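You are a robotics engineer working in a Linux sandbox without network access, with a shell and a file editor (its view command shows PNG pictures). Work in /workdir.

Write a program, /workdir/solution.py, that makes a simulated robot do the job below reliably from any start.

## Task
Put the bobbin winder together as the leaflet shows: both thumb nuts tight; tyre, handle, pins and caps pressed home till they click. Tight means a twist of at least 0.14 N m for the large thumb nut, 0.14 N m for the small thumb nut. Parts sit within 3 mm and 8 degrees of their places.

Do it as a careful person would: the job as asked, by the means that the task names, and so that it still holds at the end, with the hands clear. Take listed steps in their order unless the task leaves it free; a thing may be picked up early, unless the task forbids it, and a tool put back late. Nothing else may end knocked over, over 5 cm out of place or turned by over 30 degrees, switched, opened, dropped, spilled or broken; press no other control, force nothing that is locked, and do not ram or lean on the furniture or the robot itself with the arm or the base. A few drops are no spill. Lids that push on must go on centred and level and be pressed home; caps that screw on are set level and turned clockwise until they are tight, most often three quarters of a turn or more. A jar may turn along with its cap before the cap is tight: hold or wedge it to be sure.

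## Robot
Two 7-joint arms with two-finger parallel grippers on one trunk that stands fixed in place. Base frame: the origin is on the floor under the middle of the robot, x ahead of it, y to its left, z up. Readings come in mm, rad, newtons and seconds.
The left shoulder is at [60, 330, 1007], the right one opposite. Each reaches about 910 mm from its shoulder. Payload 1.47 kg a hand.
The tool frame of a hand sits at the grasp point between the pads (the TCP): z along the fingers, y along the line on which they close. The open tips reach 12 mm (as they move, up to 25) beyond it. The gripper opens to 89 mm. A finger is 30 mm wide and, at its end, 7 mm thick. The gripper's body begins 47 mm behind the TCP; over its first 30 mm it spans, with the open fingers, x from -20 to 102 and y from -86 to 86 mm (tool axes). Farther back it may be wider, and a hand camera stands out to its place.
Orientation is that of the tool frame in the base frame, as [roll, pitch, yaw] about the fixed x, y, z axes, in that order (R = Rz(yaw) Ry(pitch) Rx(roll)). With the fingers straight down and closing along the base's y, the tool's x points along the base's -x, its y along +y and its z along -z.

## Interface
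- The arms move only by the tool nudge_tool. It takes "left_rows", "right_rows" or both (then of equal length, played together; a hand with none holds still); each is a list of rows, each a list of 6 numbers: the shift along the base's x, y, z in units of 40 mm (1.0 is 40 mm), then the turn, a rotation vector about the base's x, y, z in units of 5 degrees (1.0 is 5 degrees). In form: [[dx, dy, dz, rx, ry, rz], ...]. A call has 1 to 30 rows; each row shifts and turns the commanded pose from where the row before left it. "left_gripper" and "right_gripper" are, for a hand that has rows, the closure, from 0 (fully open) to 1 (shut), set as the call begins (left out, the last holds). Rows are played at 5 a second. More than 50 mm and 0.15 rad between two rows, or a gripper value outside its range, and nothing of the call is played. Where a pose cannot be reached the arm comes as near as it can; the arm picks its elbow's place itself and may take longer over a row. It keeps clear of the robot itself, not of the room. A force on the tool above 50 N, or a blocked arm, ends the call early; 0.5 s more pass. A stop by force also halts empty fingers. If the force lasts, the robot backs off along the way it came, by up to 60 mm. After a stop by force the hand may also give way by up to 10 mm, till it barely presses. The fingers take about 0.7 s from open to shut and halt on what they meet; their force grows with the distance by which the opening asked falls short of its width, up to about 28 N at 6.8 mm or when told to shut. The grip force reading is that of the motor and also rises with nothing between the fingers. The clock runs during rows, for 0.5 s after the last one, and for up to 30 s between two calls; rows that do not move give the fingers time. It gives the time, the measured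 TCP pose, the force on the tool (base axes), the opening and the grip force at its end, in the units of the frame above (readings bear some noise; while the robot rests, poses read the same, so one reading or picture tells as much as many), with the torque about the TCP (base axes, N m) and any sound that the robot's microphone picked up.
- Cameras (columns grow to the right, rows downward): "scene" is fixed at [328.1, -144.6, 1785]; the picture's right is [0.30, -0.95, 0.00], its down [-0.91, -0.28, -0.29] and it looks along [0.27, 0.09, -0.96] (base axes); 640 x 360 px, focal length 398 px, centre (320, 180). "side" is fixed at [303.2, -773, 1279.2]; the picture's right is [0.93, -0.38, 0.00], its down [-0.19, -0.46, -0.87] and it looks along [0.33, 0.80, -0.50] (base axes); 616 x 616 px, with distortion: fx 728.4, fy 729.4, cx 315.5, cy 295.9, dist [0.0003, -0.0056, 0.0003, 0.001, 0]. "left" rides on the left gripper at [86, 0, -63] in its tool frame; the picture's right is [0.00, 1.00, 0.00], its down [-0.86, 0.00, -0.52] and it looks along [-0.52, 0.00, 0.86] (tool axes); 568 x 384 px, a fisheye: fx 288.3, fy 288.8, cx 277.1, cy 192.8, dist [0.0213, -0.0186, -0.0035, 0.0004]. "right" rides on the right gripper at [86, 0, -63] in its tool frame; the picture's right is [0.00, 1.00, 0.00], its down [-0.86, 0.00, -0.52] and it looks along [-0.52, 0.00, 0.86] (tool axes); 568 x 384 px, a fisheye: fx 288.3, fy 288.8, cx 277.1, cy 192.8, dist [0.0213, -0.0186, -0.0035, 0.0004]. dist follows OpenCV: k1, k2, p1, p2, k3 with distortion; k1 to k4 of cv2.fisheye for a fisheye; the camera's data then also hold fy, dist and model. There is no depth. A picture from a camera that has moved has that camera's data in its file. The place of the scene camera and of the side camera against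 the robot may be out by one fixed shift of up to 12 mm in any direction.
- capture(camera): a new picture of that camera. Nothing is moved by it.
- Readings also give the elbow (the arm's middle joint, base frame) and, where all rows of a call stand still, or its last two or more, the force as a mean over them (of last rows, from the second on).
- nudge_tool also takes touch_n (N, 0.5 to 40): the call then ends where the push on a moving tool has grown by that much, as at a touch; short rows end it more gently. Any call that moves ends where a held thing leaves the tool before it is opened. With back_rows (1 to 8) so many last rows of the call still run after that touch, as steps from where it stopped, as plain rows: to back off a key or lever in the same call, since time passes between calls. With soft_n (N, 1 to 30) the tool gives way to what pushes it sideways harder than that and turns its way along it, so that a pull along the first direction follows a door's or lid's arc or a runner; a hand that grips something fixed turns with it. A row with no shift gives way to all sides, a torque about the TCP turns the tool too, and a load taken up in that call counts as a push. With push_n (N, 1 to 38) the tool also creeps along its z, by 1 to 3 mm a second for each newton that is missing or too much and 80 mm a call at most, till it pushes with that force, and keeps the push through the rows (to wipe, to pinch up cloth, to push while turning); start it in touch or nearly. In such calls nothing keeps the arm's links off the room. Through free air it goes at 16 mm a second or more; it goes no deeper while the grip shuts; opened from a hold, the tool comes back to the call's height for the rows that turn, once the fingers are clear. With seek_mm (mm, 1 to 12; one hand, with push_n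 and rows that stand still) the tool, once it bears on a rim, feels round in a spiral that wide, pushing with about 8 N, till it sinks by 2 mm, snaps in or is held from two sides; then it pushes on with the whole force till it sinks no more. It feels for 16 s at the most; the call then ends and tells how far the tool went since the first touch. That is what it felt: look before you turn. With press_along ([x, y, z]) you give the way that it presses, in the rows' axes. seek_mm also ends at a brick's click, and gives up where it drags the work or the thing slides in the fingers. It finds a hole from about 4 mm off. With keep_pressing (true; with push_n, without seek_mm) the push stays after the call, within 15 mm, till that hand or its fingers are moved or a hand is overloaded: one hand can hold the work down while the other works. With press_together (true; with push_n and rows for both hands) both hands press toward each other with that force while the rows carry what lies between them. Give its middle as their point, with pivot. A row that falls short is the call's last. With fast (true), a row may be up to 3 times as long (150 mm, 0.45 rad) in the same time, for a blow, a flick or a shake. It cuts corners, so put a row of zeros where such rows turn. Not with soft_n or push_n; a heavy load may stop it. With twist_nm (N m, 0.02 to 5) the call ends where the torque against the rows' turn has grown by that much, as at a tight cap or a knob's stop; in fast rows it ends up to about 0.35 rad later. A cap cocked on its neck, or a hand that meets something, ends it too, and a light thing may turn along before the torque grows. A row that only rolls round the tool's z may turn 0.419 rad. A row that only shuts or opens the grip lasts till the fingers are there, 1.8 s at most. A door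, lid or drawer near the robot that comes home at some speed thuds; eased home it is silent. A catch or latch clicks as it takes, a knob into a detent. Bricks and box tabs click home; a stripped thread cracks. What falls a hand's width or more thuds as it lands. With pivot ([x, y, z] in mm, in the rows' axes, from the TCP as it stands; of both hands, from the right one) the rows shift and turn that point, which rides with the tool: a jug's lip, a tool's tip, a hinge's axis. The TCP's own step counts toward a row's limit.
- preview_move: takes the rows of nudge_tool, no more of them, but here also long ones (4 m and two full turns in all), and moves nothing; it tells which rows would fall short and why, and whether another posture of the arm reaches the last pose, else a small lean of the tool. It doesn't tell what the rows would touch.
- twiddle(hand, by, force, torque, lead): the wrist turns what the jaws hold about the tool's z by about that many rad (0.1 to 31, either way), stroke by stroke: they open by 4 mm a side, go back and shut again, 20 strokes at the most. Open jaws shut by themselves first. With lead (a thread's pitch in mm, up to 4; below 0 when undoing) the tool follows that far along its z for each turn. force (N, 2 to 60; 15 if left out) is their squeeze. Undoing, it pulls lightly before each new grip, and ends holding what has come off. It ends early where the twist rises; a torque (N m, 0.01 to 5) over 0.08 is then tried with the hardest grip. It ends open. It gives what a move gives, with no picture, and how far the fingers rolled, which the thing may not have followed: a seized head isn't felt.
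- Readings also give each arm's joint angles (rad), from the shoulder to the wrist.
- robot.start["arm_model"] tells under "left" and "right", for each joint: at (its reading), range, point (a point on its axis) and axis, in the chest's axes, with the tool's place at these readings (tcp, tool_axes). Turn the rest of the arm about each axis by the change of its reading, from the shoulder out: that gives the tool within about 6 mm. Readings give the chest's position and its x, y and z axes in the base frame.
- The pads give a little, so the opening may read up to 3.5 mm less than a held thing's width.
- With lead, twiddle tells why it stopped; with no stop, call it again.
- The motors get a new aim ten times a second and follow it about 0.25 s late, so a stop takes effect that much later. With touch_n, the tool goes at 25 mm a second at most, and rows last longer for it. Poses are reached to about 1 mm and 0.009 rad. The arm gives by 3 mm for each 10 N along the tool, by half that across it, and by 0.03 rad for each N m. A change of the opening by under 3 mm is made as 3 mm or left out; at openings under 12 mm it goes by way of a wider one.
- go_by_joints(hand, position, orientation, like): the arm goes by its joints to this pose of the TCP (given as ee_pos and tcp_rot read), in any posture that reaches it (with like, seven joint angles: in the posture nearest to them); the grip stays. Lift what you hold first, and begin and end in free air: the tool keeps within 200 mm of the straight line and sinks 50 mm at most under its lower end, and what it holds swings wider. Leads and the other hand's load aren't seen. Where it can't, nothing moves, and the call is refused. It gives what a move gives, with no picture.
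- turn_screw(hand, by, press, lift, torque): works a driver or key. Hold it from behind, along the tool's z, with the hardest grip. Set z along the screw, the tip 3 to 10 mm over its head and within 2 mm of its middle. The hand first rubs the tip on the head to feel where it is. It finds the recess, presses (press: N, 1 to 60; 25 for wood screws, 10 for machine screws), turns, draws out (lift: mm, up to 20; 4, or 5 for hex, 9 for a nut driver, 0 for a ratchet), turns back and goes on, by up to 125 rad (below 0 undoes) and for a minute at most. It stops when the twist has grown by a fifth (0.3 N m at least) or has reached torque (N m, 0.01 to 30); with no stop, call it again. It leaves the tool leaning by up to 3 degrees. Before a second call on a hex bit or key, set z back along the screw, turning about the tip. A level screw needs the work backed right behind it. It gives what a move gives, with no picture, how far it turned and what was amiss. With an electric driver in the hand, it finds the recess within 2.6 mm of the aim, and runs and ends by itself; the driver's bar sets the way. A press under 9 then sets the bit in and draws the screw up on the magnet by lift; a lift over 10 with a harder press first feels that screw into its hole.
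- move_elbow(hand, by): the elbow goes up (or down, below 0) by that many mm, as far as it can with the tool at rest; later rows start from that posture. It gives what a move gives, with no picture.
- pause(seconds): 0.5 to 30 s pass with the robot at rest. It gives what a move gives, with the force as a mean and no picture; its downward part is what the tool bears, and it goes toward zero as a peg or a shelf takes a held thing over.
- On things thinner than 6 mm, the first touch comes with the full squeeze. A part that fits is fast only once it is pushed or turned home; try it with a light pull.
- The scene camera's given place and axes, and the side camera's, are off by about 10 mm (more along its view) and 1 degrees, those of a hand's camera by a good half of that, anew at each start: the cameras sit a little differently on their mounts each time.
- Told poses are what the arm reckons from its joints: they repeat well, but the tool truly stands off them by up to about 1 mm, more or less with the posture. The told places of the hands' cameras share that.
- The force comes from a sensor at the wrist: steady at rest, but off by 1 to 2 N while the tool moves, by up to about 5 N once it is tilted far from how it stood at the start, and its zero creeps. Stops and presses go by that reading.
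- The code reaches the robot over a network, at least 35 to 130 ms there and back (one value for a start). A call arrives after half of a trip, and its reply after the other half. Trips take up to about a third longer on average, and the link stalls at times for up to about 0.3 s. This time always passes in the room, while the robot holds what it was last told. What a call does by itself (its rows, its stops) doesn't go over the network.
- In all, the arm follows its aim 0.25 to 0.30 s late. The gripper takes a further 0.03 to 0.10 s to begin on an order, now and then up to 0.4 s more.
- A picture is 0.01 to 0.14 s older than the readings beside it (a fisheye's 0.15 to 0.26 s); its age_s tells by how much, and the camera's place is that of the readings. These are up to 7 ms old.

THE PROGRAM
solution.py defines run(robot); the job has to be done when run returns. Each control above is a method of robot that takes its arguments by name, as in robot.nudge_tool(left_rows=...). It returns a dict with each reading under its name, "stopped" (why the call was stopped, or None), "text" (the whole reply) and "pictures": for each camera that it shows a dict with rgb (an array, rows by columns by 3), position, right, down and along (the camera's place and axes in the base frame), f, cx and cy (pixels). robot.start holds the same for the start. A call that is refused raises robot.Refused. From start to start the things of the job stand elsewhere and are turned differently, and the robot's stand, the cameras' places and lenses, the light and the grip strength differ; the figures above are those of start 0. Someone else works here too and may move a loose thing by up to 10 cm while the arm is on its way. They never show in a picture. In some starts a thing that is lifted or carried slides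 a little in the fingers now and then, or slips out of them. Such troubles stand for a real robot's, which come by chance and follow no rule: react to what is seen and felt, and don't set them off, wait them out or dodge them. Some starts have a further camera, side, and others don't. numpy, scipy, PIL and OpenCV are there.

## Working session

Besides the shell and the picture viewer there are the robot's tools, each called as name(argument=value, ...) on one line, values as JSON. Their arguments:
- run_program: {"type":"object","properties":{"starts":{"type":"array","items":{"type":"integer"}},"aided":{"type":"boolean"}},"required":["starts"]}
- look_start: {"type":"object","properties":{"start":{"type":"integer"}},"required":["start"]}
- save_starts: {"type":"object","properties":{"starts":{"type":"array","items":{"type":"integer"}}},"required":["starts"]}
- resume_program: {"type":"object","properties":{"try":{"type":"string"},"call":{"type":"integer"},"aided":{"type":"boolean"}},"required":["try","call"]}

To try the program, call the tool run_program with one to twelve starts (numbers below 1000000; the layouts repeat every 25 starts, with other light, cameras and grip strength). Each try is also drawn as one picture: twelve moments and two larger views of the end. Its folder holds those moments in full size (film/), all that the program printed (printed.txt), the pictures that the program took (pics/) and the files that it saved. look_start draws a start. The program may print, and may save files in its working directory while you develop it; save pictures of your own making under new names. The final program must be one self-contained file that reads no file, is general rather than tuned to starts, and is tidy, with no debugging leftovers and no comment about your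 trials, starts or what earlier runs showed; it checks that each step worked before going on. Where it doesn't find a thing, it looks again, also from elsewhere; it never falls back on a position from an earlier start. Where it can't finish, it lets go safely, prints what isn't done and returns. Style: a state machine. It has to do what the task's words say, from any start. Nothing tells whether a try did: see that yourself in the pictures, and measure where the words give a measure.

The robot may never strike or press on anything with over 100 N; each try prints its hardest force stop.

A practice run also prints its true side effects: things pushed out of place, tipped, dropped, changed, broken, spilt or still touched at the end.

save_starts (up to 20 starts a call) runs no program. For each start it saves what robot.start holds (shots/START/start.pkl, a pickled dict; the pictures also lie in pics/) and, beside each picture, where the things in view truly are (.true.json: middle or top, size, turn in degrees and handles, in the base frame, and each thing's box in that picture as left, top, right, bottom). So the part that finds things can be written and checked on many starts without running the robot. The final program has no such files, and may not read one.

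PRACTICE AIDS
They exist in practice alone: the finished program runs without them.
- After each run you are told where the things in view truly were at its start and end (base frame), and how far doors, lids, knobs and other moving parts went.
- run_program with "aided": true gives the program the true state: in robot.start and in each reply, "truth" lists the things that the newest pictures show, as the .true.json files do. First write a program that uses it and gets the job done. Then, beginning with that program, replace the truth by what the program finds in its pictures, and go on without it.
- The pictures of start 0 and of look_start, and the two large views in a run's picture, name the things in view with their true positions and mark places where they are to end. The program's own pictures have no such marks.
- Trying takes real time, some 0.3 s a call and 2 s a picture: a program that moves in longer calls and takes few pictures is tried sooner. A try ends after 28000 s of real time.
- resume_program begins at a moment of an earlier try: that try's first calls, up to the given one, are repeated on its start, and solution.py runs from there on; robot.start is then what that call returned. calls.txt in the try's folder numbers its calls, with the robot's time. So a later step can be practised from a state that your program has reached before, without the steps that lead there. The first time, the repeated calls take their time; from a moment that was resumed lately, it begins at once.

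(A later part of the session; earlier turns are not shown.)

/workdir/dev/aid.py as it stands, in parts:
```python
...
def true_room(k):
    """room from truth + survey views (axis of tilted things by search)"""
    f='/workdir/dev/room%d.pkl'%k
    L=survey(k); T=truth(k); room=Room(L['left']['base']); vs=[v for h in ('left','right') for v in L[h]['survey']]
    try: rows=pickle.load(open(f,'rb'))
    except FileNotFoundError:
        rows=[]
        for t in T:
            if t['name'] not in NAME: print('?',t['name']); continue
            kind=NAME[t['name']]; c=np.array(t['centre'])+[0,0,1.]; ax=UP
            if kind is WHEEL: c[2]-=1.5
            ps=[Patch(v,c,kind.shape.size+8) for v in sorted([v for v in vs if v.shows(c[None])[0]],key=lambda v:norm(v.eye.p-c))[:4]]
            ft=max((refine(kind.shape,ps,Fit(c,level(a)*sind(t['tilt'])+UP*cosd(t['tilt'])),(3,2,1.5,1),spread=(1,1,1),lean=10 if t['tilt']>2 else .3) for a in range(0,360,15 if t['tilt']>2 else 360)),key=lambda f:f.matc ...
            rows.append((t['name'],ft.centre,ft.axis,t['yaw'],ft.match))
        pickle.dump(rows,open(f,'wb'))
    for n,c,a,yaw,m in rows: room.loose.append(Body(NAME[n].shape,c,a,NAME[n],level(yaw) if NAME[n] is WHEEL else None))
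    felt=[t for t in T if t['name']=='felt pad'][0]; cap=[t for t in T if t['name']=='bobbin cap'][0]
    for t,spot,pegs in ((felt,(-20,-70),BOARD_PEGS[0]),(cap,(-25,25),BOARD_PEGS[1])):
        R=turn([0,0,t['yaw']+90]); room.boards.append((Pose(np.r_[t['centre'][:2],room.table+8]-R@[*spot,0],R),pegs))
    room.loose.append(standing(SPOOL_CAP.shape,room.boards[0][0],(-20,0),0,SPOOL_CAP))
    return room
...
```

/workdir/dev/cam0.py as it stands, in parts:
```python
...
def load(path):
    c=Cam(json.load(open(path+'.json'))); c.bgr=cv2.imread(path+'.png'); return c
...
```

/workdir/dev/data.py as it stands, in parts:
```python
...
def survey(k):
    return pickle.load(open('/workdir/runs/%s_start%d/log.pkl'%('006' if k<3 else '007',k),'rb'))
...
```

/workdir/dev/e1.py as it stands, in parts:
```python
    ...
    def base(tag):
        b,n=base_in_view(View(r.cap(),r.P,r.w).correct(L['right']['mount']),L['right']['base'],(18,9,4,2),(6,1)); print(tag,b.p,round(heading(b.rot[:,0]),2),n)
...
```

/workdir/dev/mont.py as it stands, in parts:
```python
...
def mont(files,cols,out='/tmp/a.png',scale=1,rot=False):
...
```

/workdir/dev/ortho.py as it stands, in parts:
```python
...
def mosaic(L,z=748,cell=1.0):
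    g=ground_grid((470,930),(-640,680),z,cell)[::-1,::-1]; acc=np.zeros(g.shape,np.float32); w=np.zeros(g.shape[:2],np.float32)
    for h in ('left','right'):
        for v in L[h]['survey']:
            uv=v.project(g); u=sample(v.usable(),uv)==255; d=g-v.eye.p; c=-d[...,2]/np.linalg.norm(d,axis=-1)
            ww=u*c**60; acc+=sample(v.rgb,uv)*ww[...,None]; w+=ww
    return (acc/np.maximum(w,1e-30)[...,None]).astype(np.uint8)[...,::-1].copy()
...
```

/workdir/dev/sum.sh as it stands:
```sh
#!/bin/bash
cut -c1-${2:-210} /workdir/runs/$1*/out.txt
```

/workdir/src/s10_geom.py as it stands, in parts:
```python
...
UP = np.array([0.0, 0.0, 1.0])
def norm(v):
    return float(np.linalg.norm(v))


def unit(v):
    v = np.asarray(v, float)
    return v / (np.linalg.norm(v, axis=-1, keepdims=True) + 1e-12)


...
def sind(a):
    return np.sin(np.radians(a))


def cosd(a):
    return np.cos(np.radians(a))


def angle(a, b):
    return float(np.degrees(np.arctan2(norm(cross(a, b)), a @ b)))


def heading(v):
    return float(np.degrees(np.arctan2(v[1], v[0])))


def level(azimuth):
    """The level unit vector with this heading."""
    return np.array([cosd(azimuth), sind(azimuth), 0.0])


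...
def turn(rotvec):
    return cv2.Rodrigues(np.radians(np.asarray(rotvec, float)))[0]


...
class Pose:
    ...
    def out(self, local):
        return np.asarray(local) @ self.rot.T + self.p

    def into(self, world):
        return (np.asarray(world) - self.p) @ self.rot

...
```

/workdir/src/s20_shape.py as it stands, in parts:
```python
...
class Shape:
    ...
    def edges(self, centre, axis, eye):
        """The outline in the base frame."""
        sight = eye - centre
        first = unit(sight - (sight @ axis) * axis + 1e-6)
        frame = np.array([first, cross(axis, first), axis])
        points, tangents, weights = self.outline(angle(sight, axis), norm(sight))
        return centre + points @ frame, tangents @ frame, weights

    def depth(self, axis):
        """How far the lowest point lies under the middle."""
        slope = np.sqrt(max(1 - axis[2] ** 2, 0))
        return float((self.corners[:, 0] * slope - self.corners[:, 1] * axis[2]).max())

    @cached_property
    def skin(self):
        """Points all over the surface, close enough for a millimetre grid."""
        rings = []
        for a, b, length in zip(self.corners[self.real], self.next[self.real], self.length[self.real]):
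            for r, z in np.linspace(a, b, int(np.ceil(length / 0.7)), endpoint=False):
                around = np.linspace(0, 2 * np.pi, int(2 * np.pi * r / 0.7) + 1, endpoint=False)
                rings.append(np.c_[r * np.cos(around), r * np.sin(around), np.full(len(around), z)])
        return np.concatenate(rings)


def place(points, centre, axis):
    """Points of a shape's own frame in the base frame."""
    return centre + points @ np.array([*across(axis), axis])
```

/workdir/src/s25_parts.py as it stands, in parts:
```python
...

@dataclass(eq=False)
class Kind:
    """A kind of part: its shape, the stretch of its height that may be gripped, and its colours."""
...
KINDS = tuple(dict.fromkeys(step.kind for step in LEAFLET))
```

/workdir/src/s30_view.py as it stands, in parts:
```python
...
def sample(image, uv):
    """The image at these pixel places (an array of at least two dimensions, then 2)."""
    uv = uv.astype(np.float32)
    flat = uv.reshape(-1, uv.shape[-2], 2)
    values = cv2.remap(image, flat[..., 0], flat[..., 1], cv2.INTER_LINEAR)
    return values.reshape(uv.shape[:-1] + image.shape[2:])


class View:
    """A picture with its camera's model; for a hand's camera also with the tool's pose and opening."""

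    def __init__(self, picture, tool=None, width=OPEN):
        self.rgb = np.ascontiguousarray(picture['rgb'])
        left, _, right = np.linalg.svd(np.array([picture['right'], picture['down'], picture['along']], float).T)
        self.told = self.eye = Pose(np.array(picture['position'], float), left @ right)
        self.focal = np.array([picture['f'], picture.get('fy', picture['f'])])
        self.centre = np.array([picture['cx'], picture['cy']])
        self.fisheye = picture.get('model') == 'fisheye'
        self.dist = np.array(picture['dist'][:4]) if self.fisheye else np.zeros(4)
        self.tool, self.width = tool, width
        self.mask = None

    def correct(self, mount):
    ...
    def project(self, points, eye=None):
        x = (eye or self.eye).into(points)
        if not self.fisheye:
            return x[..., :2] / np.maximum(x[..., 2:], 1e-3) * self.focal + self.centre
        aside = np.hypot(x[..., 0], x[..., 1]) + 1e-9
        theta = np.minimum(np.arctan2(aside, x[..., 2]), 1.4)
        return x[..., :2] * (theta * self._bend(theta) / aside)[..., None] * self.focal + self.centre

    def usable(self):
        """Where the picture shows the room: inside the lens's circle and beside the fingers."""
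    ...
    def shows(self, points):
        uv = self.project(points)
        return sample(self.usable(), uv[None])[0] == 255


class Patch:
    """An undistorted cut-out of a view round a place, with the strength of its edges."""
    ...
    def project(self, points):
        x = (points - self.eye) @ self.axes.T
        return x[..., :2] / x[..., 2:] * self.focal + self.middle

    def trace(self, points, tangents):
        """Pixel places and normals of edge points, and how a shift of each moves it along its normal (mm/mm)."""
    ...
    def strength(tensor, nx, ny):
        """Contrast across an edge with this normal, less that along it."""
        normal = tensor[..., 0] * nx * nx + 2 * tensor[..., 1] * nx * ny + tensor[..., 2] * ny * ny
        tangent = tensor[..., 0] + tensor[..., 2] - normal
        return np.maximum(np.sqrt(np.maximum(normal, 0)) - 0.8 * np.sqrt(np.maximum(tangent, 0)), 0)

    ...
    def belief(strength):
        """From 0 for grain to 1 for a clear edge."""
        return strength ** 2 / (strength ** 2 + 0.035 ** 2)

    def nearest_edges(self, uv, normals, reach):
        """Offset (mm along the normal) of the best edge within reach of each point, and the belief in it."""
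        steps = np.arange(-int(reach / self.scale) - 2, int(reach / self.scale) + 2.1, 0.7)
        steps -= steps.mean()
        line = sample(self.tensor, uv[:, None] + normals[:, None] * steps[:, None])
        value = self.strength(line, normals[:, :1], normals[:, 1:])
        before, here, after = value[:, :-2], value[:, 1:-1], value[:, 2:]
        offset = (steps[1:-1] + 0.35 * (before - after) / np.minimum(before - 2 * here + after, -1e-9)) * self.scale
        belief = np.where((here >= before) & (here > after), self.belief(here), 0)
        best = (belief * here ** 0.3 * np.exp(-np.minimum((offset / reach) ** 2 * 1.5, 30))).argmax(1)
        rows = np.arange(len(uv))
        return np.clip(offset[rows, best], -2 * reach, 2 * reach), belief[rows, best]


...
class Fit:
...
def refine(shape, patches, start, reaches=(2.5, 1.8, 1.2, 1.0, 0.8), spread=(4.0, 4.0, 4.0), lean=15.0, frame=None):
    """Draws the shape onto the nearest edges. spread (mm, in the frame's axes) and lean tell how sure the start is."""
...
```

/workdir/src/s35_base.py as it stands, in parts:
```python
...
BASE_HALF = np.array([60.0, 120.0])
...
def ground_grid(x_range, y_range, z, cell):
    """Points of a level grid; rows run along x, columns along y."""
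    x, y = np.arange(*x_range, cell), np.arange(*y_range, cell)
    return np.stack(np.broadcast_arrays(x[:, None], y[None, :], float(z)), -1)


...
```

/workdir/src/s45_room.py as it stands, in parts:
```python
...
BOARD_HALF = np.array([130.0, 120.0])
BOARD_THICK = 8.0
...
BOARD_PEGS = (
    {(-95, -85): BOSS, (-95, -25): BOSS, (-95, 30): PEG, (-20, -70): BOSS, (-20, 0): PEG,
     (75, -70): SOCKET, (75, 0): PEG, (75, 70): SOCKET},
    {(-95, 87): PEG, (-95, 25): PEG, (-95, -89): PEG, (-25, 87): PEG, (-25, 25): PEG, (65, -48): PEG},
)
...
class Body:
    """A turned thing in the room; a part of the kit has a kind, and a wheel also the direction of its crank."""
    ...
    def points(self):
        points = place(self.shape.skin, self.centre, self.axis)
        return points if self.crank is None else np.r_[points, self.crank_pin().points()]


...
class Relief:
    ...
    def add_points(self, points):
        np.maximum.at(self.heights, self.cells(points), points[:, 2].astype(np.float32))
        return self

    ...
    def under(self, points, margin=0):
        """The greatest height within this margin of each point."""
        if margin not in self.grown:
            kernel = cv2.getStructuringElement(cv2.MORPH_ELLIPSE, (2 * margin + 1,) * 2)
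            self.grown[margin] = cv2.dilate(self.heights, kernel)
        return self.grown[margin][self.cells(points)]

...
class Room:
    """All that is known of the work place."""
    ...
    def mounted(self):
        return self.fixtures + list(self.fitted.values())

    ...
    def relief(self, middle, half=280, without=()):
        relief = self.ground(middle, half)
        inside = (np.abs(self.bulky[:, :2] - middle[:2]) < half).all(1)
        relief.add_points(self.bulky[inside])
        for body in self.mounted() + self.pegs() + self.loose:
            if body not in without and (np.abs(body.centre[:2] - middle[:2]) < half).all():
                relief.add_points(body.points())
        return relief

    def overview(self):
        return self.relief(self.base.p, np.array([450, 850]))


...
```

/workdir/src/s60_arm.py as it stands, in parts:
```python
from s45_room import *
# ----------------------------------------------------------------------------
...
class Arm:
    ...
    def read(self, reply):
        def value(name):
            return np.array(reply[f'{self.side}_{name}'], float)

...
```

```bash
cd /workdir && dev/sum.sh 016 200 | grep -vE "^(lifted|open|over|down)" | sed -E 's/ T \[[^]]*\]//; s/ +/ /g; s/stopped in row//'
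```

```text
guide Fit(centre=array([821.87, 170.89, 755.55]), axis=array([-0.98, 0.21, 0. ]), match=np.float64(0.5837128162527095), evidence=np.float64(47.274747980396626))
inspect tension disc [601.66 240.21 758.29] [-0. 0. 1.] 0.66
left lean 5 to 122 ytilt -0 cam top open 34 c 0.0 | lean 5 to -6 ytilt 0 cam top open 34 c 0.0
shut [-135.74 249.02 0.22] F [ 0.5 0.1 -0.1] w 25.6 g 28.1 | 
held fit [0.59 0.34 0.15] tilt 0.2 0.65 base [736.31 -9.68 756.03] 72
touch [-31.8 57.5 15.08] F [0.3 0.2 0.3] w 25.6 g 27.8 |  18 (left hand): TOUCH
seated [-31.95 57.92 14.32] 0.47
inspect tension spring [531.93 228.82 745.61] [0. 0. 1.] 0.49
left lean 5 to 4 ytilt 0 cam top open 21 c 0.0 | lean 5 to 1 ytilt 0 cam top open 21 c 0.8
shut [-205.16 238.15 -16.08] F [0.6 0. 0. ] w 13.2 g 27.8 | 
held fit [-0.81 -0.24 -0.09] tilt 0.2 0.42 base [736.34 -9.57 756.14] 84
touch [-31.46 58.19 19.61] F [ 0.7 0.1 -0.1] w 13.2 g 27.7 |  16 (left hand): TOUCH
seated [-31.9 58.07 19.61] 0.29
inspect small thumb nut [721.52 190.45 754.17] [0. 0. 1.] 0.5
left lean 5 to 4 ytilt 0 cam top open 30 c 0.0 | lean 5 to -6 ytilt 0 cam top open 30 c 0.0
shut [-14.83 200.1 -7.98] F [ 0.4 0.1 -0.5] w 22.0 g 27.9 | 
held fit [ 0.1 -0.08 -0.01] tilt 0.2 0.47 base [736.45 -9.53 755.99] 76
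touch [-31.93 57.88 37.86] F [ 0.8 -0.2 -0.4] w 22.0 g 28.3 |  10 (left hand): TOUCH
stroke 0 [-32.28 57.83 37.36] F [-2.6 -0.5 1.3] w 21.2 g 28.1 e [ 0.55 -0.25 0.4 ] tw 0.004 dz 0.01 az -58 | 
stroke 1 [-32.28 58.08 38.25] F [ 0.6 -0.8 2. ] w 21.6 g 27.9 e [-0.41 0.84 0.59] tw 0.010 dz -0.50 az -53 | 
stroke 2 [-32.09 57.56 36.65] F [ 0.4 -0.2 -0.7] w 21.6 g 28.3 e [-0.03 -0.78 0.19] tw -0.010 dz -0.11 az -56 | 
stroke 3 [-32.21 57.65 35.96] F [ 3.3 -2.5 -0.8] w 21.6 g 27.9 e [-0.11 0.89 -0.51] tw -0.002 dz -0.30 az -56 | 
stroke 4 [-32.35 57.83 36.26] F [ 1.7 -2.6 -0.5] w 21.6 g 27.7 e [ 0.1 -0.71 -0.12] tw 0.011 dz -0.40 az -55 | 
stroke 5 [-32.1 57.91 36.36] F [-1.3 -1.8 -0.6] w 22.0 g 27.8 e [-0.07 1.11 -0.23] tw 0.014 dz -0.19 az -54 | 
stroke 6 [-32.02 56.78 35.85] F [ 0. 0.2 -0.8] w 22.0 g 28.1 e [-0.22 -0.67 0.07] tw 0.000 dz -0.30 az -59 | 
stroke 7 [-32.22 57.33 35.96] F [ 0.5 0.3 -0.6] w 22.0 g 27.9 e [-0.29 0.07 -0.64] tw -0.010 dz -0.40 az -60 | 
stroke 8 [-32.13 58.24 35.66] F [-2.2 0.7 -0.4] w 22.0 g 27.8 e [ 0.31 0.56 -0.34] tw -0.005 dz -0.19 az -56 | 
stroke 9 [-32.14 58.5 34.37] F [ 4.5 -2.8 -0.7] w 22.0 g 28.0 e [ 0.38 -0.48 0.25] tw 0.014 dz -0.19 az -52 | 
stroke 10 [-32.24 57.63 34.96] F [ 3. -2.3 -0.6] w 22.0 g 27.6 e [ 0.2 -0.45 0.04] tw 0.010 dz -0.10 az -55 | 
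stroke 11 [-32.09 58.27 34.65] F [-2.2 -0.5 0.2] w 22.0 g 28.4 e [ 0.88 0.08 -0.26] tw 0.015 dz -0.30 az -56 | 
stroke 12 [-32.04 57.32 33.16] F [ 0.3 0.1 -0.4] w 21.6 g 28.1 e [ 1.25 -0.14 -1.17] tw -0.040 dz -0.40 az -54 | 
stroke 13 [-31.98 57.65 34.55] F [-2.7 0.6 -0.2] w 21.6 g 27.4 e [0.26 0.61 1.03] tw 0.013 dz -0.20 az -59 | 
stroke 14 [-31.97 57.65 33.75] F [-2.1 1.1 -0.1] w 20.8 g 27.6 e [1.19 0.28 0.63] tw 0.002 dz -0.50 az -54 | 
stroke 15 [-32.19 57.69 32.25] F [ 1. 0. -0.7] w 20.8 g 27.6 e [ 0.9 0.54 -0.98] tw -0.020 dz -0.30 az -53 | 
stroke 16 [-32.14 57.92 32.46] F [-1.8 1.1 -0.3] w 21.2 g 28.0 e [-0.26 0.48 0.51] tw 0.023 dz -0.40 az -55 | 
stroke 17 [-32.22 57.77 31.75] F [-2.9 0.2 -2.8] w 21.2 g 28.0 e [-0.04 0.65 0.71] tw 0.014 dz -0.20 az -56 | 
stroke 18 [-32.06 57.3 32.26] F [-0.7 -1.7 -0.3] w 21.2 g 27.5 e [-0.23 1.01 -2.1 ] tw 0.002 dz -0.19 az -53 | 
stroke 19 [-32.41 58.1 31.96] F [ 1.2 0.5 -0.9] w 21.2 g 28.3 e [0.52 1.31 0.29] tw -0.121 dz -0.40 az -16 |  10 (left hand): the torque grew by the amount aske
more [-32.31 58.06 31.96] F [ 0.6 0.3 -0.7] w 21.2 g 28.0 tw 0.140 az -17.4 | 
more [-32.36 58.14 31.96] F [ 0.3 0.2 -0.7] w 20.8 g 27.5 tw 0.141 az -19.4 | 
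more [-32.39 58.1 31.96] F [ 0.3 0.4 -0.4] w 20.8 g 28.1 tw 0.150 az -21.4 | 
more [-32.41 58.13 31.96] F [ 0.8 0.3 -0.6] w 20.8 g 27.7 tw 0.190 az -23.6 | 
more [-32.37 58.12 31.96] F [ 1.5 0.2 -0.5] w 20.8 g 28.0 tw 0.199 az -25.3 | 
more [-32.39 58.06 31.96] F [ 0.9 0. -0.7] w 20.8 g 27.5 tw 0.220 az -27.5 | 
more [-32.34 58.15 31.96] F [ 1.3 -0.5 -0.4] w 20.8 g 27.8 tw 0.220 az -29.2 | 
more [-32.25 58.07 31.96] F [ 0.2 0.2 -0.6] w 21.2 g 27.9 tw 0.251 az -31.3 | 
seated [-31.84 58.03 32.09] 0.44
inspect spool pin [623.69 456.85 747.37] [ 0.58 -0.8 -0.14] 0.62
```

```bash
cd /workdir/dev && rm -f room*.pkl && sed -i 's/            if kind is WHEEL: c\[2\]-=1.5/            if kind is WHEEL: c[2]-=1/' aid.py && cat > t6.py <<'E'
from aid import *
import collections
S=collections.defaultdict(list)
def chroma(c): 
    t=np.log(np.asarray(c,float)+8); return np.array([t[0]-t[1],t[2]-t[1],t.mean()])
for k in range(12):
    L=survey(k); room=true_room(k)
    print(k,[ (r[0][:9],round(float(r[4]),2)) for r in pickle.load(open('room%d.pkl'%k,'rb')) if r[4]<0.3])
    for h in ('left','right'):
        vs=L[h]['survey']; b=room.base
        def col(P):
            c=np.concatenate([sample(v.rgb,v.project(P)[None])[0][v.shows(P)] for v in vs]); return chroma(np.median(c,0))
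        g=ground_grid((-45,45),(-105,105),0,3).reshape(-1,3); base=col(b.out(g))
        tab=col(b.out(ground_grid((-140,-75),(-110,110),-16,3).reshape(-1,3)))
        t=room.boards[h=='right'][0]; wood=col(t.out(ground_grid((-110,110),(-100,100),0,4).reshape(-1,3)))
        S['base abs'].append(base); S['table abs'].append(tab); S['base'].append(base-tab); S['board'].append(wood-tab)
        for body in room.loose:
            if (body.centre[1]>b.p[1])!=(h=='left'): continue
            P=body.points()[::5]; cs=[]
            for v in sorted(vs,key=lambda v:norm(v.eye.p-body.centre))[:4]:
                cs.append(sample(v.rgb,v.project(P)[None])[0][v.shows(P)])
            cs=np.concatenate(cs); S[body.kind.name].append(chroma(np.median(cs,0))-tab)
for n,v in S.items(): v=np.array(v); print('%-16s'%n,len(v),'mean',v.mean(0),'sd',v.std(0),'min',v.min(0),'max',v.max(0))
E
time python t6.py
```

```text
0 []
1 []
2 [('tension s', 0.27)]
3 []
4 []
5 []
6 []
7 []
8 []
9 []
10 []
11 []
base abs         24 mean [ 0.02 -0.1   4.11] sd [0.04 0.04 0.14] min [-0.07 -0.19  3.88] max [ 0.07 -0.03  4.51]
table abs        24 mean [-0.13 -0.13  4.6 ] sd [0.06 0.05 0.19] min [-0.26 -0.24  4.34] max [-0.03 -0.06  5.12]
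base             24 mean [ 0.15  0.03 -0.49] sd [0.04 0.02 0.09] min [ 0.09 -0.01 -0.69] max [ 0.2   0.06 -0.33]
board            24 mean [ 0.4  -0.23  0.1 ] sd [0.06 0.04 0.26] min [ 0.32 -0.28 -0.27] max [ 0.47 -0.15  0.49]
tension disc     24 mean [ 0.13 -0.03  0.05] sd [0.01 0.02 0.15] min [ 0.1  -0.08 -0.34] max [0.15 0.02 0.3 ]
tension spring   12 mean [ 0.04  0.11 -0.63] sd [0.07 0.03 0.15] min [-0.04  0.05 -0.94] max [ 0.16  0.15 -0.37]
felt pad         12 mean [-0.58 -0.38 -0.35] sd [0.03 0.01 0.07] min [-0.63 -0.39 -0.46] max [-0.52 -0.35 -0.22]
cotton spool     12 mean [ 0.16 -0.11  0.47] sd [0.03 0.02 0.09] min [ 0.1  -0.14  0.25] max [ 0.2  -0.08  0.57]
small thumb nut  12 mean [ 0.36 -0.88 -0.49] sd [0.02 0.05 0.16] min [ 0.32 -0.97 -0.74] max [ 0.4  -0.81 -0.2 ]
spool pin        12 mean [ 0.13 -0.04 -0.02] sd [0.04 0.04 0.22] min [ 0.05 -0.1  -0.52] max [0.18 0.02 0.33]
spool cap        12 mean [ 0.12 -0.01  0.57] sd [0.02 0.02 0.11] min [ 0.07 -0.04  0.41] max [0.14 0.02 0.85]
spacer           24 mean [ 0.4  -0.71 -0.12] sd [0.05 0.09 0.2 ] min [ 0.3 -0.9 -0.5] max [ 0.49 -0.52  0.23]
bobbin spindle   12 mean [0.16 0.04 0.11] sd [0.06 0.04 0.2 ] min [ 0.07 -0.02 -0.27] max [0.26 0.11 0.39]
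brass bobbin     12 mean [ 0.36 -0.64  0.18] sd [0.06 0.2  0.4 ] min [ 0.24 -0.87 -0.55] max [ 0.46 -0.13  0.76]
drive wheel      12 mean [ 1.13 -0.01 -0.01] sd [0.12 0.02 0.16] min [ 0.82 -0.05 -0.31] max [1.32 0.03 0.32]
rubber tyre      12 mean [ 0.65 -0.26  0.14] sd [0.05 0.04 0.34] min [ 0.56 -0.33 -0.91] max [ 0.72 -0.18  0.38]
bobbin cap       12 mean [-0.09  0.64  0.34] sd [0.04 0.02 0.12] min [-0.19  0.59  0.01] max [-0.05  0.67  0.51]
large thumb nut  12 mean [0.2  0.08 0.48] sd [0.04 0.03 0.16] min [0.14 0.   0.31] max [0.25 0.12 0.87]
crank handle     12 mean [ 0.54 -0.31  0.26] sd [0.03 0.03 0.23] min [ 0.47 -0.36 -0.29] max [ 0.59 -0.27  0.46]
real	0m9.541s
user	0m8.743s
sys	0m0.820s
```

```bash
cd /workdir && python - <<'E'
s=open('src/s20_shape.py').read()
s=s.replace('''    @cached_property
    def skin(self):''','''    @cached_property
    def balance(self):
        """The height of the centre of mass over the middle."""
        masses = self.solid @ np.arange(self.solid.shape[1])
        return float(masses @ (np.arange(len(masses)) - 2) / masses.sum() * self.CELL - self.height / 2)

    @cached_property
    def rests(self):
        """The tilts of the axis at which the body can lie on level ground."""
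        hull = cv2.convexHull(np.r_[self.corners, self.corners * [-1, 1]].astype(np.float32))[:, 0].astype(float)
        tilts = []
        for a, b in zip(hull, np.roll(hull, -1, 0)):
            side = unit(b - a)
            margin = min(side @ ([0, self.balance] - a), side @ (b - [0, self.balance]))
            if side[1] >= 0 and margin > 1.5:
                tilts.append(float(np.degrees(np.arctan2(abs(side[1]), side[0]))))
        return sorted(tilts)

    @cached_property
    def skin(self):''')
open('src/s20_shape.py','w').write(s)

s=open('src/s25_parts.py').read()
s=s.replace('''@dataclass(eq=False)
class Kind:''','''class Colour(Enum):
    """The logarithms of red and of blue over green, against the black of the base, and how much they vary."""

    STEEL = (0.0, -0.02, 0.14)
    CREAM = (-0.02, -0.06, 0.12)
    DARK = (-0.08, 0.07, 0.12)
    BRASS = (0.22, -0.75, 0.25)
    RED = (0.98, -0.04, 0.28)
    ORANGE = (0.52, -0.29, 0.13)
    BEECH = (0.40, -0.34, 0.11)
    BOARD = (0.25, -0.26, 0.13)
    GREEN = (-0.73, -0.41, 0.25)
    BLUE = (-0.24, 0.61, 0.25)

    def likeness(self, hue):
        return np.exp(-0.5 * ((hue - np.float32(self.value[:2])) ** 2).sum(-1) / self.value[2] ** 2)


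@dataclass(eq=False)
class Kind:''')
import re
for a,b in (('brass','BRASS'),('steel','STEEL'),('orange','ORANGE'),('red','RED'),('wood','BEECH'),('dark','DARK'),('cream','CREAM'),('green','GREEN'),('blue','BLUE')):
    s=s.replace("'%s'"%a,'Colour.'+b)
open('src/s25_parts.py','w').write(s)

s=open('src/s30_view.py').read()
s=s.replace('''class View:
''','''def hue_of(rgb):
    tone = np.log(np.asarray(rgb, np.float32) + 8)
    return tone[..., ::2] - tone[..., 1:2]


class View:
''',1)
s=s.replace('''        self.tool, self.width = tool, width
''','''        self.tool, self.width = tool, width
        self.cast = np.zeros(2, np.float32)
''')
s=s.replace('''    def nearest_edges(''','''    @cached_property
    def votes(self):
        """For eight directions of its normal: what an outline gains by passing near each pixel."""
        kernel = np.ones((2 * int(1.2 / self.scale) + 1,) * 2, np.uint8)
        layers = [self.belief(self.strength(self.tensor, cosd(a), sind(a))) for a in 22.5 * np.arange(8)]
        layers = [0.5 * layer + 0.5 * cv2.blur(cv2.dilate(layer, kernel), (3, 3)) for layer in layers]
        return ((np.array(layers) - 0.3) * (self.valid > 0)).astype(np.float32)

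    def nearest_edges(''')
s+='''

def scan(shape, patches, centres, axis):
    """A rough score for the shape at each of these centres, which lie close together."""
    middle, scores = centres.mean(0), 0
    for patch in patches:
        points, tangents, weights = shape.edges(middle, axis, patch.eye)
        uv, normals, _ = patch.trace(points, tangents)
        layer = np.round(np.arctan2(normals[:, 1], normals[:, 0]) * 8 / np.pi).astype(int) % 8
        strides = np.array([1, patch.votes.shape[2]])
        cells = layer * patch.votes[0].size + np.round(uv).astype(int) @ strides
        shifts = np.round(patch.project(centres) - patch.project(middle)).astype(int) @ strides
        scores = scores + patch.votes.take(shifts[:, None] + cells, mode='clip') @ weights.astype(np.float32)
    return scores


def colour_share(kind, patches, fit):
    """The share of the body's picture that has the colours of its kind."""
    points = place(kind.shape.skin[::max(len(kind.shape.skin) // 400, 1)], fit.centre, fit.axis)
    shares = [np.zeros(1)]
    for patch in patches:
        uv = patch.project(points)[None]
        hue = hue_of(sample(patch.rgb, uv)[sample(patch.valid, uv) == 255]) - patch.view.cast
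        shares.append(np.max([colour.likeness(hue) for colour in kind.colours], 0))
    return float(np.concatenate(shares).mean())
'''
open('src/s30_view.py','w').write(s)

s=open('src/s35_base.py').read()
s+='''

def colour_cast(views, base):
    """The hue in which these views show the black of the base."""
    points = base.out(ground_grid((-45, 45), (-105, 105), 0, 5).reshape(-1, 3))
    pixels = [sample(view.rgb, view.project(points)[None])[0][view.shows(points)] for view in views]
    return hue_of(np.median(np.concatenate(pixels), 0))
'''
open('src/s35_base.py','w').write(s)
E
cat > src/s50_find.py <<'E'
from s45_room import *
# ----------------------------------------------------------------------------
# Finding things on the table
# ----------------------------------------------------------------------------


def disc_kernel(radius):
    return cv2.getStructuringElement(cv2.MORPH_ELLIPSE, (2 * int(radius) + 1,) * 2)


class Mosaic:
    """The table from above, put together from many views."""

    CELL = 2.0

    def __init__(self, views, room):
        x, y, _ = room.base.p
        self.grid = ground_grid((x - 330, x + 260), (y - 720, y + 720), room.table + BOARD_THICK, self.CELL)
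        self.hue = np.zeros(self.grid.shape[:2] + (2,), np.float32)
        self.matt_hue = self.hue.copy()
        self.oddness, weights = (np.zeros(self.grid.shape[:2], np.float32) for _ in range(2))
        self.matt = np.full(self.grid.shape[:2], np.inf, np.float32)
        for view in views:
            uv = view.project(self.grid)
            steepness = (view.eye.p[2] - self.grid[..., 2]) / np.linalg.norm(view.eye.p - self.grid, axis=-1)
            shown = (sample(view.usable(), uv) == 255) & (steepness > 0.62)
            weight = (shown * steepness ** 14).astype(np.float32)
            rgb = sample(cv2.blur(view.rgb, (2, 2)), uv + 0.5)
            nearest = ndimage.distance_transform_edt(~shown, return_distances=False, return_indices=True)
            usual = cv2.medianBlur(rgb[tuple(nearest)], 23)
            hue, light = hue_of(rgb) - view.cast, np.log(rgb.mean(2, dtype=np.float32) + 8)
            odd = np.hypot(np.linalg.norm(hue - hue_of(usual) + view.cast, axis=2) / 0.2,
                           (light - np.log(usual.mean(2) + 8)) / 0.4)
            self.hue += weight[..., None] * hue
            self.oddness += weight * np.minimum(odd, 1.5)
            weights += weight
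            darker = shown & (light < self.matt)
            self.matt[darker], self.matt_hue[darker] = light[darker], hue[darker]
        self.known = weights > 0
        self.hue /= weights[..., None] + 1e-12
        self.oddness /= weights + 1e-12

    def at(self, image, points):
        return sample(image, ((points[..., :2] - self.grid[0, 0, :2]) / self.CELL)[..., ::-1])

    def covered_by(self, top, half):
        return (np.abs(top.into(self.grid)[..., :2]) < half).all(-1)

    def board(self, side):
        """The top of the board on this side (a mask), or None."""
        wood = cv2.GaussianBlur((Colour.BOARD.likeness(self.hue) * side).astype(np.float32), (0, 0), 1.0)
        rim = np.array([[t, s][::way] for way in (1, -1) for s in (1, -1) for t in np.linspace(-0.9, 0.9, 30)])
        outward = np.trunc(rim)

        def contrast(x, reach):
            top = Pose(np.r_[x[:2], 0], turn([0, 0, x[2]]))
            rings = np.array([np.c_[rim * BOARD_HALF + step * outward, np.zeros(len(rim))] for step in (-reach, reach)])
            inside, outside = self.at(wood, top.out(rings)).mean(1)
            return inside - outside

        mass = cv2.blur(wood, (int(2 * BOARD_HALF.min() / self.CELL),) * 2, borderType=cv2.BORDER_CONSTANT)
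        middle = self.grid[np.unravel_index(mass.argmax(), mass.shape)]
        x = np.r_[middle[:2], 0]
        for reach, turning in ((20, 10), (12, 4), (6, 2), (4, 1), (3, 0.4), (3, 0.2)):
            steps = np.array(list(itertools.product(range(-2, 3), repeat=3))) * [2 * turning, 2 * turning, turning]
            scores = np.array([contrast(x + step, reach) for step in steps])
            x = x + steps[scores > scores.max() - 0.004].mean(0)
        return Pose(np.r_[x[:2], middle[2]], turn([0, 0, x[2]])) if contrast(x, 5) > 0.3 else None

    def top(self, room):
        """Where the table's top is bare, or bears only boards and parts."""
        plates = self.covered_by(room.base, BASE_HALF + 8)
        for top, _ in room.boards:
            plates |= self.covered_by(top, BOARD_HALF + 8)
        around = (cv2.dilate(plates.astype(np.uint8), disc_kernel(20)) > 0) & ~plates & self.known
        hue, light = cv2.blur(self.matt_hue, (3, 3)), np.median(self.matt[around])
        bare = (np.linalg.norm(hue - np.median(hue[around], 0), axis=2) < 0.13) & (self.matt < light + 0.6)
        top = (plates | (bare | (Colour.RED.likeness(hue) > 0.6)) & self.known).astype(np.uint8)
        labels = ndimage.label(cv2.morphologyEx(top, cv2.MORPH_OPEN, disc_kernel(3)))[0]
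        top = ndimage.binary_fill_holes(np.isin(labels, labels[plates])).astype(np.uint8)
        return cv2.morphologyEx(top, cv2.MORPH_CLOSE, disc_kernel(14)) > 0

    def peaks(self, kind, area, count):
        """Places in the area that stand out in the colours of this kind."""
        likeness = np.max([colour.likeness(self.hue) for colour in kind.colours], 0)
        plain = kind.shape.radius < 20
        score = likeness * (np.maximum(self.oddness - 0.25, 0) if plain else 1.0) * area
        score = cv2.GaussianBlur(score.astype(np.float32), (0, 0), max(0.5 * kind.shape.radius, 4) / self.CELL)
        tops = (score == cv2.dilate(score, disc_kernel(5))) & (score > 0.025)
        return self.grid[tops][np.argsort(-score[tops])[:count]]


def map_room(mosaic, room):
    """Enters the boards, the table's edge and the bulky things; gives the area where parts may lie."""
    aside = room.base.into(mosaic.grid)[..., 1]
    boards = zip((mosaic.board(aside > 0), mosaic.board(aside < 0)), BOARD_PEGS)
    room.boards = [(top, pegs) for top, pegs in boards if top is not None]
    top = mosaic.top(room)
    room.front = float(np.median(mosaic.grid[top.argmax(0), 0, 0][top.any(0)]))
    beyond = ~top & mosaic.known & (mosaic.grid[..., 0] > room.front + 40)
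    beyond = cv2.morphologyEx(beyond.astype(np.uint8), cv2.MORPH_OPEN, disc_kernel(5)) > 0
    depth = ndimage.distance_transform_edt(~top) * mosaic.CELL
    room.bulky = np.c_[mosaic.grid[beyond][:, :2], room.table + np.minimum(6 + 1.9 * depth[beyond], 320)]
    return (cv2.dilate(top.astype(np.uint8), disc_kernel(6)) > 0) & ~beyond


@cache
def attitudes(kind):
    """Directions of the axis in which a loose part of this kind may be found."""
    shape, axes = kind.shape, []
    for tilt in shape.rests:
        if kind.reversible and tilt > 91:
            continue
        if 0 < tilt < 180:
            span = 180 if kind.reversible and tilt > 89 else 360
            count = int(np.ceil(np.radians(span) * shape.size / 4))
            axes += [level(a) * sind(tilt) + UP * cosd(tilt) for a in np.linspace(0, span, count, endpoint=False)]
        else:
            lean = min(28, np.degrees(np.arctan(BOARD_THICK / shape.radius)))
            axes += [UP * cosd(tilt)] + [level(a) * sind(lean) + UP * cosd(tilt - lean) for a in range(0, 360, 45)]
    return axes


def patches_at(views, point, half, count=4):
    showing = [view for view in views if view.shows(point[None])[0]]
    return [Patch(view, point, half) for view in sorted(showing, key=lambda view: norm(view.eye.p - point))[:count]]


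@dataclass(eq=False)
class Sighting:
    body: Body
    match: float
    colour: float
    score: float


def sighting(kind, patches, fit, ground):
    """Weighs a fit by its outline, its colour, and by whether the body would rest there."""
    flip = -1 if kind.reversible and fit.axis[2] < 0 else 1
    body = Body(kind.shape, fit.centre, flip * fit.axis, kind)
    colour = colour_share(kind, patches, fit)
    gap = ground.gap(body.points()[::7], 0)
    doubt = np.clip(-gap - 2.5, 0, 8) + 0.25 * np.clip(gap - 2.5, 0, 12)
    return Sighting(body, fit.match, colour, fit.evidence * min(colour / 0.35, 1) - 1.5 * doubt)


def sight(kind, patches, spot, reach, ground, lifts):
    """The best sighting of this kind with its bulk within reach of the spot and its underside at one of the lifts."""
    shape, steps = kind.shape, np.linspace(-reach, reach, 2 * int(reach / 2) + 1)
    shifts = np.array(list(itertools.product(spot[0] + steps, spot[1] + steps, lifts)))
    starts = []
    for axis in attitudes(kind):
        centres = shifts + UP * shape.depth(axis) - shape.balance * axis * [1, 1, 0]
        scores = scan(shape, patches, centres, axis)
        starts.append(Fit(centres[scores.argmax()], axis, evidence=scores.max()))
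    chosen = []
    for start in sorted(starts, key=lambda start: -start.evidence):
        if len(chosen) < 3 and all(angle(start.axis, other.axis) > 35 for other in chosen):
            chosen.append(start)
    fits = [refine(shape, patches, start, (2.0, 1.4, 1.0, 0.8)) for start in chosen]
    return max((sighting(kind, patches, fit, ground) for fit in fits), key=lambda found: found.score)


def overlap(first, second):
    """Whether two bodies claim the same room, more than by touching."""
    if norm(first.centre - second.centre) > first.shape.size + second.shape.size:
        return False
    for a, b in ((first, second), (second, first)):
        offsets = a.points()[::11] - b.centre
        along = offsets @ b.axis
        aside = np.sqrt(np.maximum((offsets ** 2).sum(1) - along ** 2, 0))
        if np.mean(aside < b.shape.girth(along, 1.0)) > 0.25:
            return True
    return False


def find_parts(views, mosaic, area, room, kinds):
    """Sightings of these kinds (one for each entry, as far as they are found), no two in one place."""
    ground = room.relief(room.base.p, np.array([400, 800]), without=room.loose)
    groups = [[Sighting(body, 1, 1, np.inf)] for body in room.mounted()]
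    found = []
    for kind in dict.fromkeys(kinds):
        for spot in mosaic.peaks(kind, area, 14):
            patches = patches_at(views, spot, kind.shape.size + abs(kind.shape.balance) + 26)
            lifts = np.arange(room.table, max(ground.under(spot, 8), room.table + 8) + 2, 4)[-6:]
            if len(patches) > 1:
                found.append(sight(kind, patches, spot, 10, ground, lifts))
    for seen in sorted((seen for seen in found if seen.score > 2), key=lambda seen: -seen.score):
        group = next((group for group in groups if overlap(group[0].body, seen.body)), None)
        groups.append([seen]) if group is None else group.append(seen)
    groups = groups[len(room.mounted()):]
    table = [[next((seen for seen in group if seen.body.kind is kind), None) for kind in kinds] for group in groups]
    gains = np.array([[0 if seen is None else seen.score for seen in row] for row in table]).reshape(-1, len(kinds))
    return [table[row][col] for row, col in zip(*linear_sum_assignment(-gains)) if gains[row, col] > 0], groups
E
python - <<'E'
s=open('/workdir/src/s20_shape.py').read()
s=s.replace('''    def depth(self, axis):''','''    def girth(self, heights, margin):
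        """The outer radius at these heights, with a margin all round."""
        radii = (self.solid * np.arange(self.solid.shape[1])).max(1) * self.CELL + margin
        inside = np.abs(heights) < self.height / 2 + margin
        return inside * radii[np.clip((heights + self.height / 2) / self.CELL + 2, 4, len(radii) - 6).astype(int)]

    def depth(self, axis):''')
open('/workdir/src/s20_shape.py','w').write(s)
s=open('/workdir/src/s45_room.py').read()
s=s.replace("inside = (np.abs(self.bulky[:, :2] - middle[:2]) < half).all(1)\n        relief.add_points(self.bulky[inside])",
"inside = (np.abs(self.bulky[:, :2] - middle[:2]) < half).all(1)\n        for shift in itertools.product((0, 1), (0, 1), (0,)):\n            relief.add_points(self.bulky[inside] + shift)")
open('/workdir/src/s45_room.py','w').write(s)
E
sed -i 's/^from s45_room import \*/from s50_find import */' src/s60_arm.py
cat > dev/t7.py <<'E'
from aid import *
def load(k):
    L=survey(k); vs=[]
    for h in ('left','right'):
        c=colour_cast(L[h]['calib'],L[h]['base'])
        for v in L[h]['survey']: v.cast=c; vs.append(v)
    return vs,Room(L['left']['base'])
if __name__=='__main__':
    print({k.name:np.round(k.shape.rests).tolist() for k in KINDS})
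    ims=[]
    for k in map(int,sys.argv[1:]):
        vs,room=load(k); t=time.time(); m=Mosaic(vs,room); t1=time.time(); area=map_room(m,room); T=true_room(k)
        print(k,'%.1f %.1f'%(t1-t,time.time()-t1),room.front,[((a.p-b.p)[:2],round(heading(a.rot[:,0])-heading(b.rot[:,0]),1)) for (a,_),(b,_) in zip(room.boards,T.boards)])
        im=np.dstack([m.hue[...,1]*200+128,np.clip(m.oddness*170,0,255),m.hue[...,0]*200+128]).clip(0,255).astype(np.uint8); im[~area]//=2
        R=room.overview(); im[(R.under(m.grid)>room.table+60)]=(255,255,255)
        ims.append(im[::-1,::-1].copy())
    mont(ims,2,'/tmp/a.png')
E
cd dev && python t7.py 0 1 2 3 4 5 6 7 8 9 10 11
```

```text
{'spacer': [0.0, 90.0, 180.0], 'bobbin spindle': [0.0, 100.0, 180.0], 'rubber tyre': [0.0, 90.0, 180.0], 'drive wheel': [0.0, 90.0, 180.0], 'large thumb nut': [0.0, 90.0, 180.0], 'crank handle': [0.0, 88.0, 180.0], 'tension disc': [0.0, 180.0], 'tension spring': [0.0, 90.0, 180.0], 'small thumb nut': [0.0, 90.0, 180.0], 'spool pin': [0.0, 99.0, 180.0], 'thread guide': [90.0, 180.0], 'felt pad': [0.0, 90.0, 180.0], 'brass bobbin': [0.0, 90.0, 180.0], 'cotton spool': [0.0, 90.0, 180.0], 'bobbin cap': [0.0, 90.0, 132.0, 180.0], 'spool cap': [0.0, 90.0, 180.0]}
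0 1.4 0.2 502.9002821545529 [(array([-1.11,  1.06]), 0.3), (array([-0.39, -0.08]), -0.1)]
1 1.2 0.1 502.56241126163263 [(array([ 0.77, -1.28]), -0.7), (array([0.05, 0.94]), 0.2)]
2 1.3 0.1 501.74529976178826 [(array([-1.84,  0.21]), 0.4), (array([-0.25, -0.68]), 0.0)]
3 1.2 0.1 502.8539314018692 [(array([0.34, 0.75]), -0.4), (array([-0.79,  0.39]), 0.1)]
4 1.1 0.2 502.6520054532573 [(array([-0.01,  0.3 ]), 0.0), (array([-1.05,  1.8 ]), 0.2)]
5 1.3 0.1 502.8264247440063 [(array([-1.07,  1.03]), 0.1), (array([-0.69,  0.84]), 0.1)]
6 1.2 0.1 502.8568692455576 [(array([0.27, 0.22]), 0.3), (array([-0.94,  0.03]), 0.0)]
7 1.3 0.2 502.9002221346616 [(array([-1.  ,  0.68]), 0.4), (array([-1.1 ,  0.01]), 0.0)]
8 1.2 0.2 451.6859673272652 [(array([-0.11,  1.38]), 0.1), (array([-0.31,  0.98]), 0.0)]
9 1.4 0.2 503.4589173920082 [(array([1.02, 0.5 ]), 0.2), (array([-0.24,  0.64]), 0.1)]
10 1.2 0.1 406.5987467454703 [(array([-1.2 ,  0.17]), 0.1), (array([-1.2 , -0.03]), -0.1)]
11 1.1 0.1 502.66432424745506 [(array([-1.14,  0.53]), 0.1), (array([-0.22, -0.21]), 0.2)]
```

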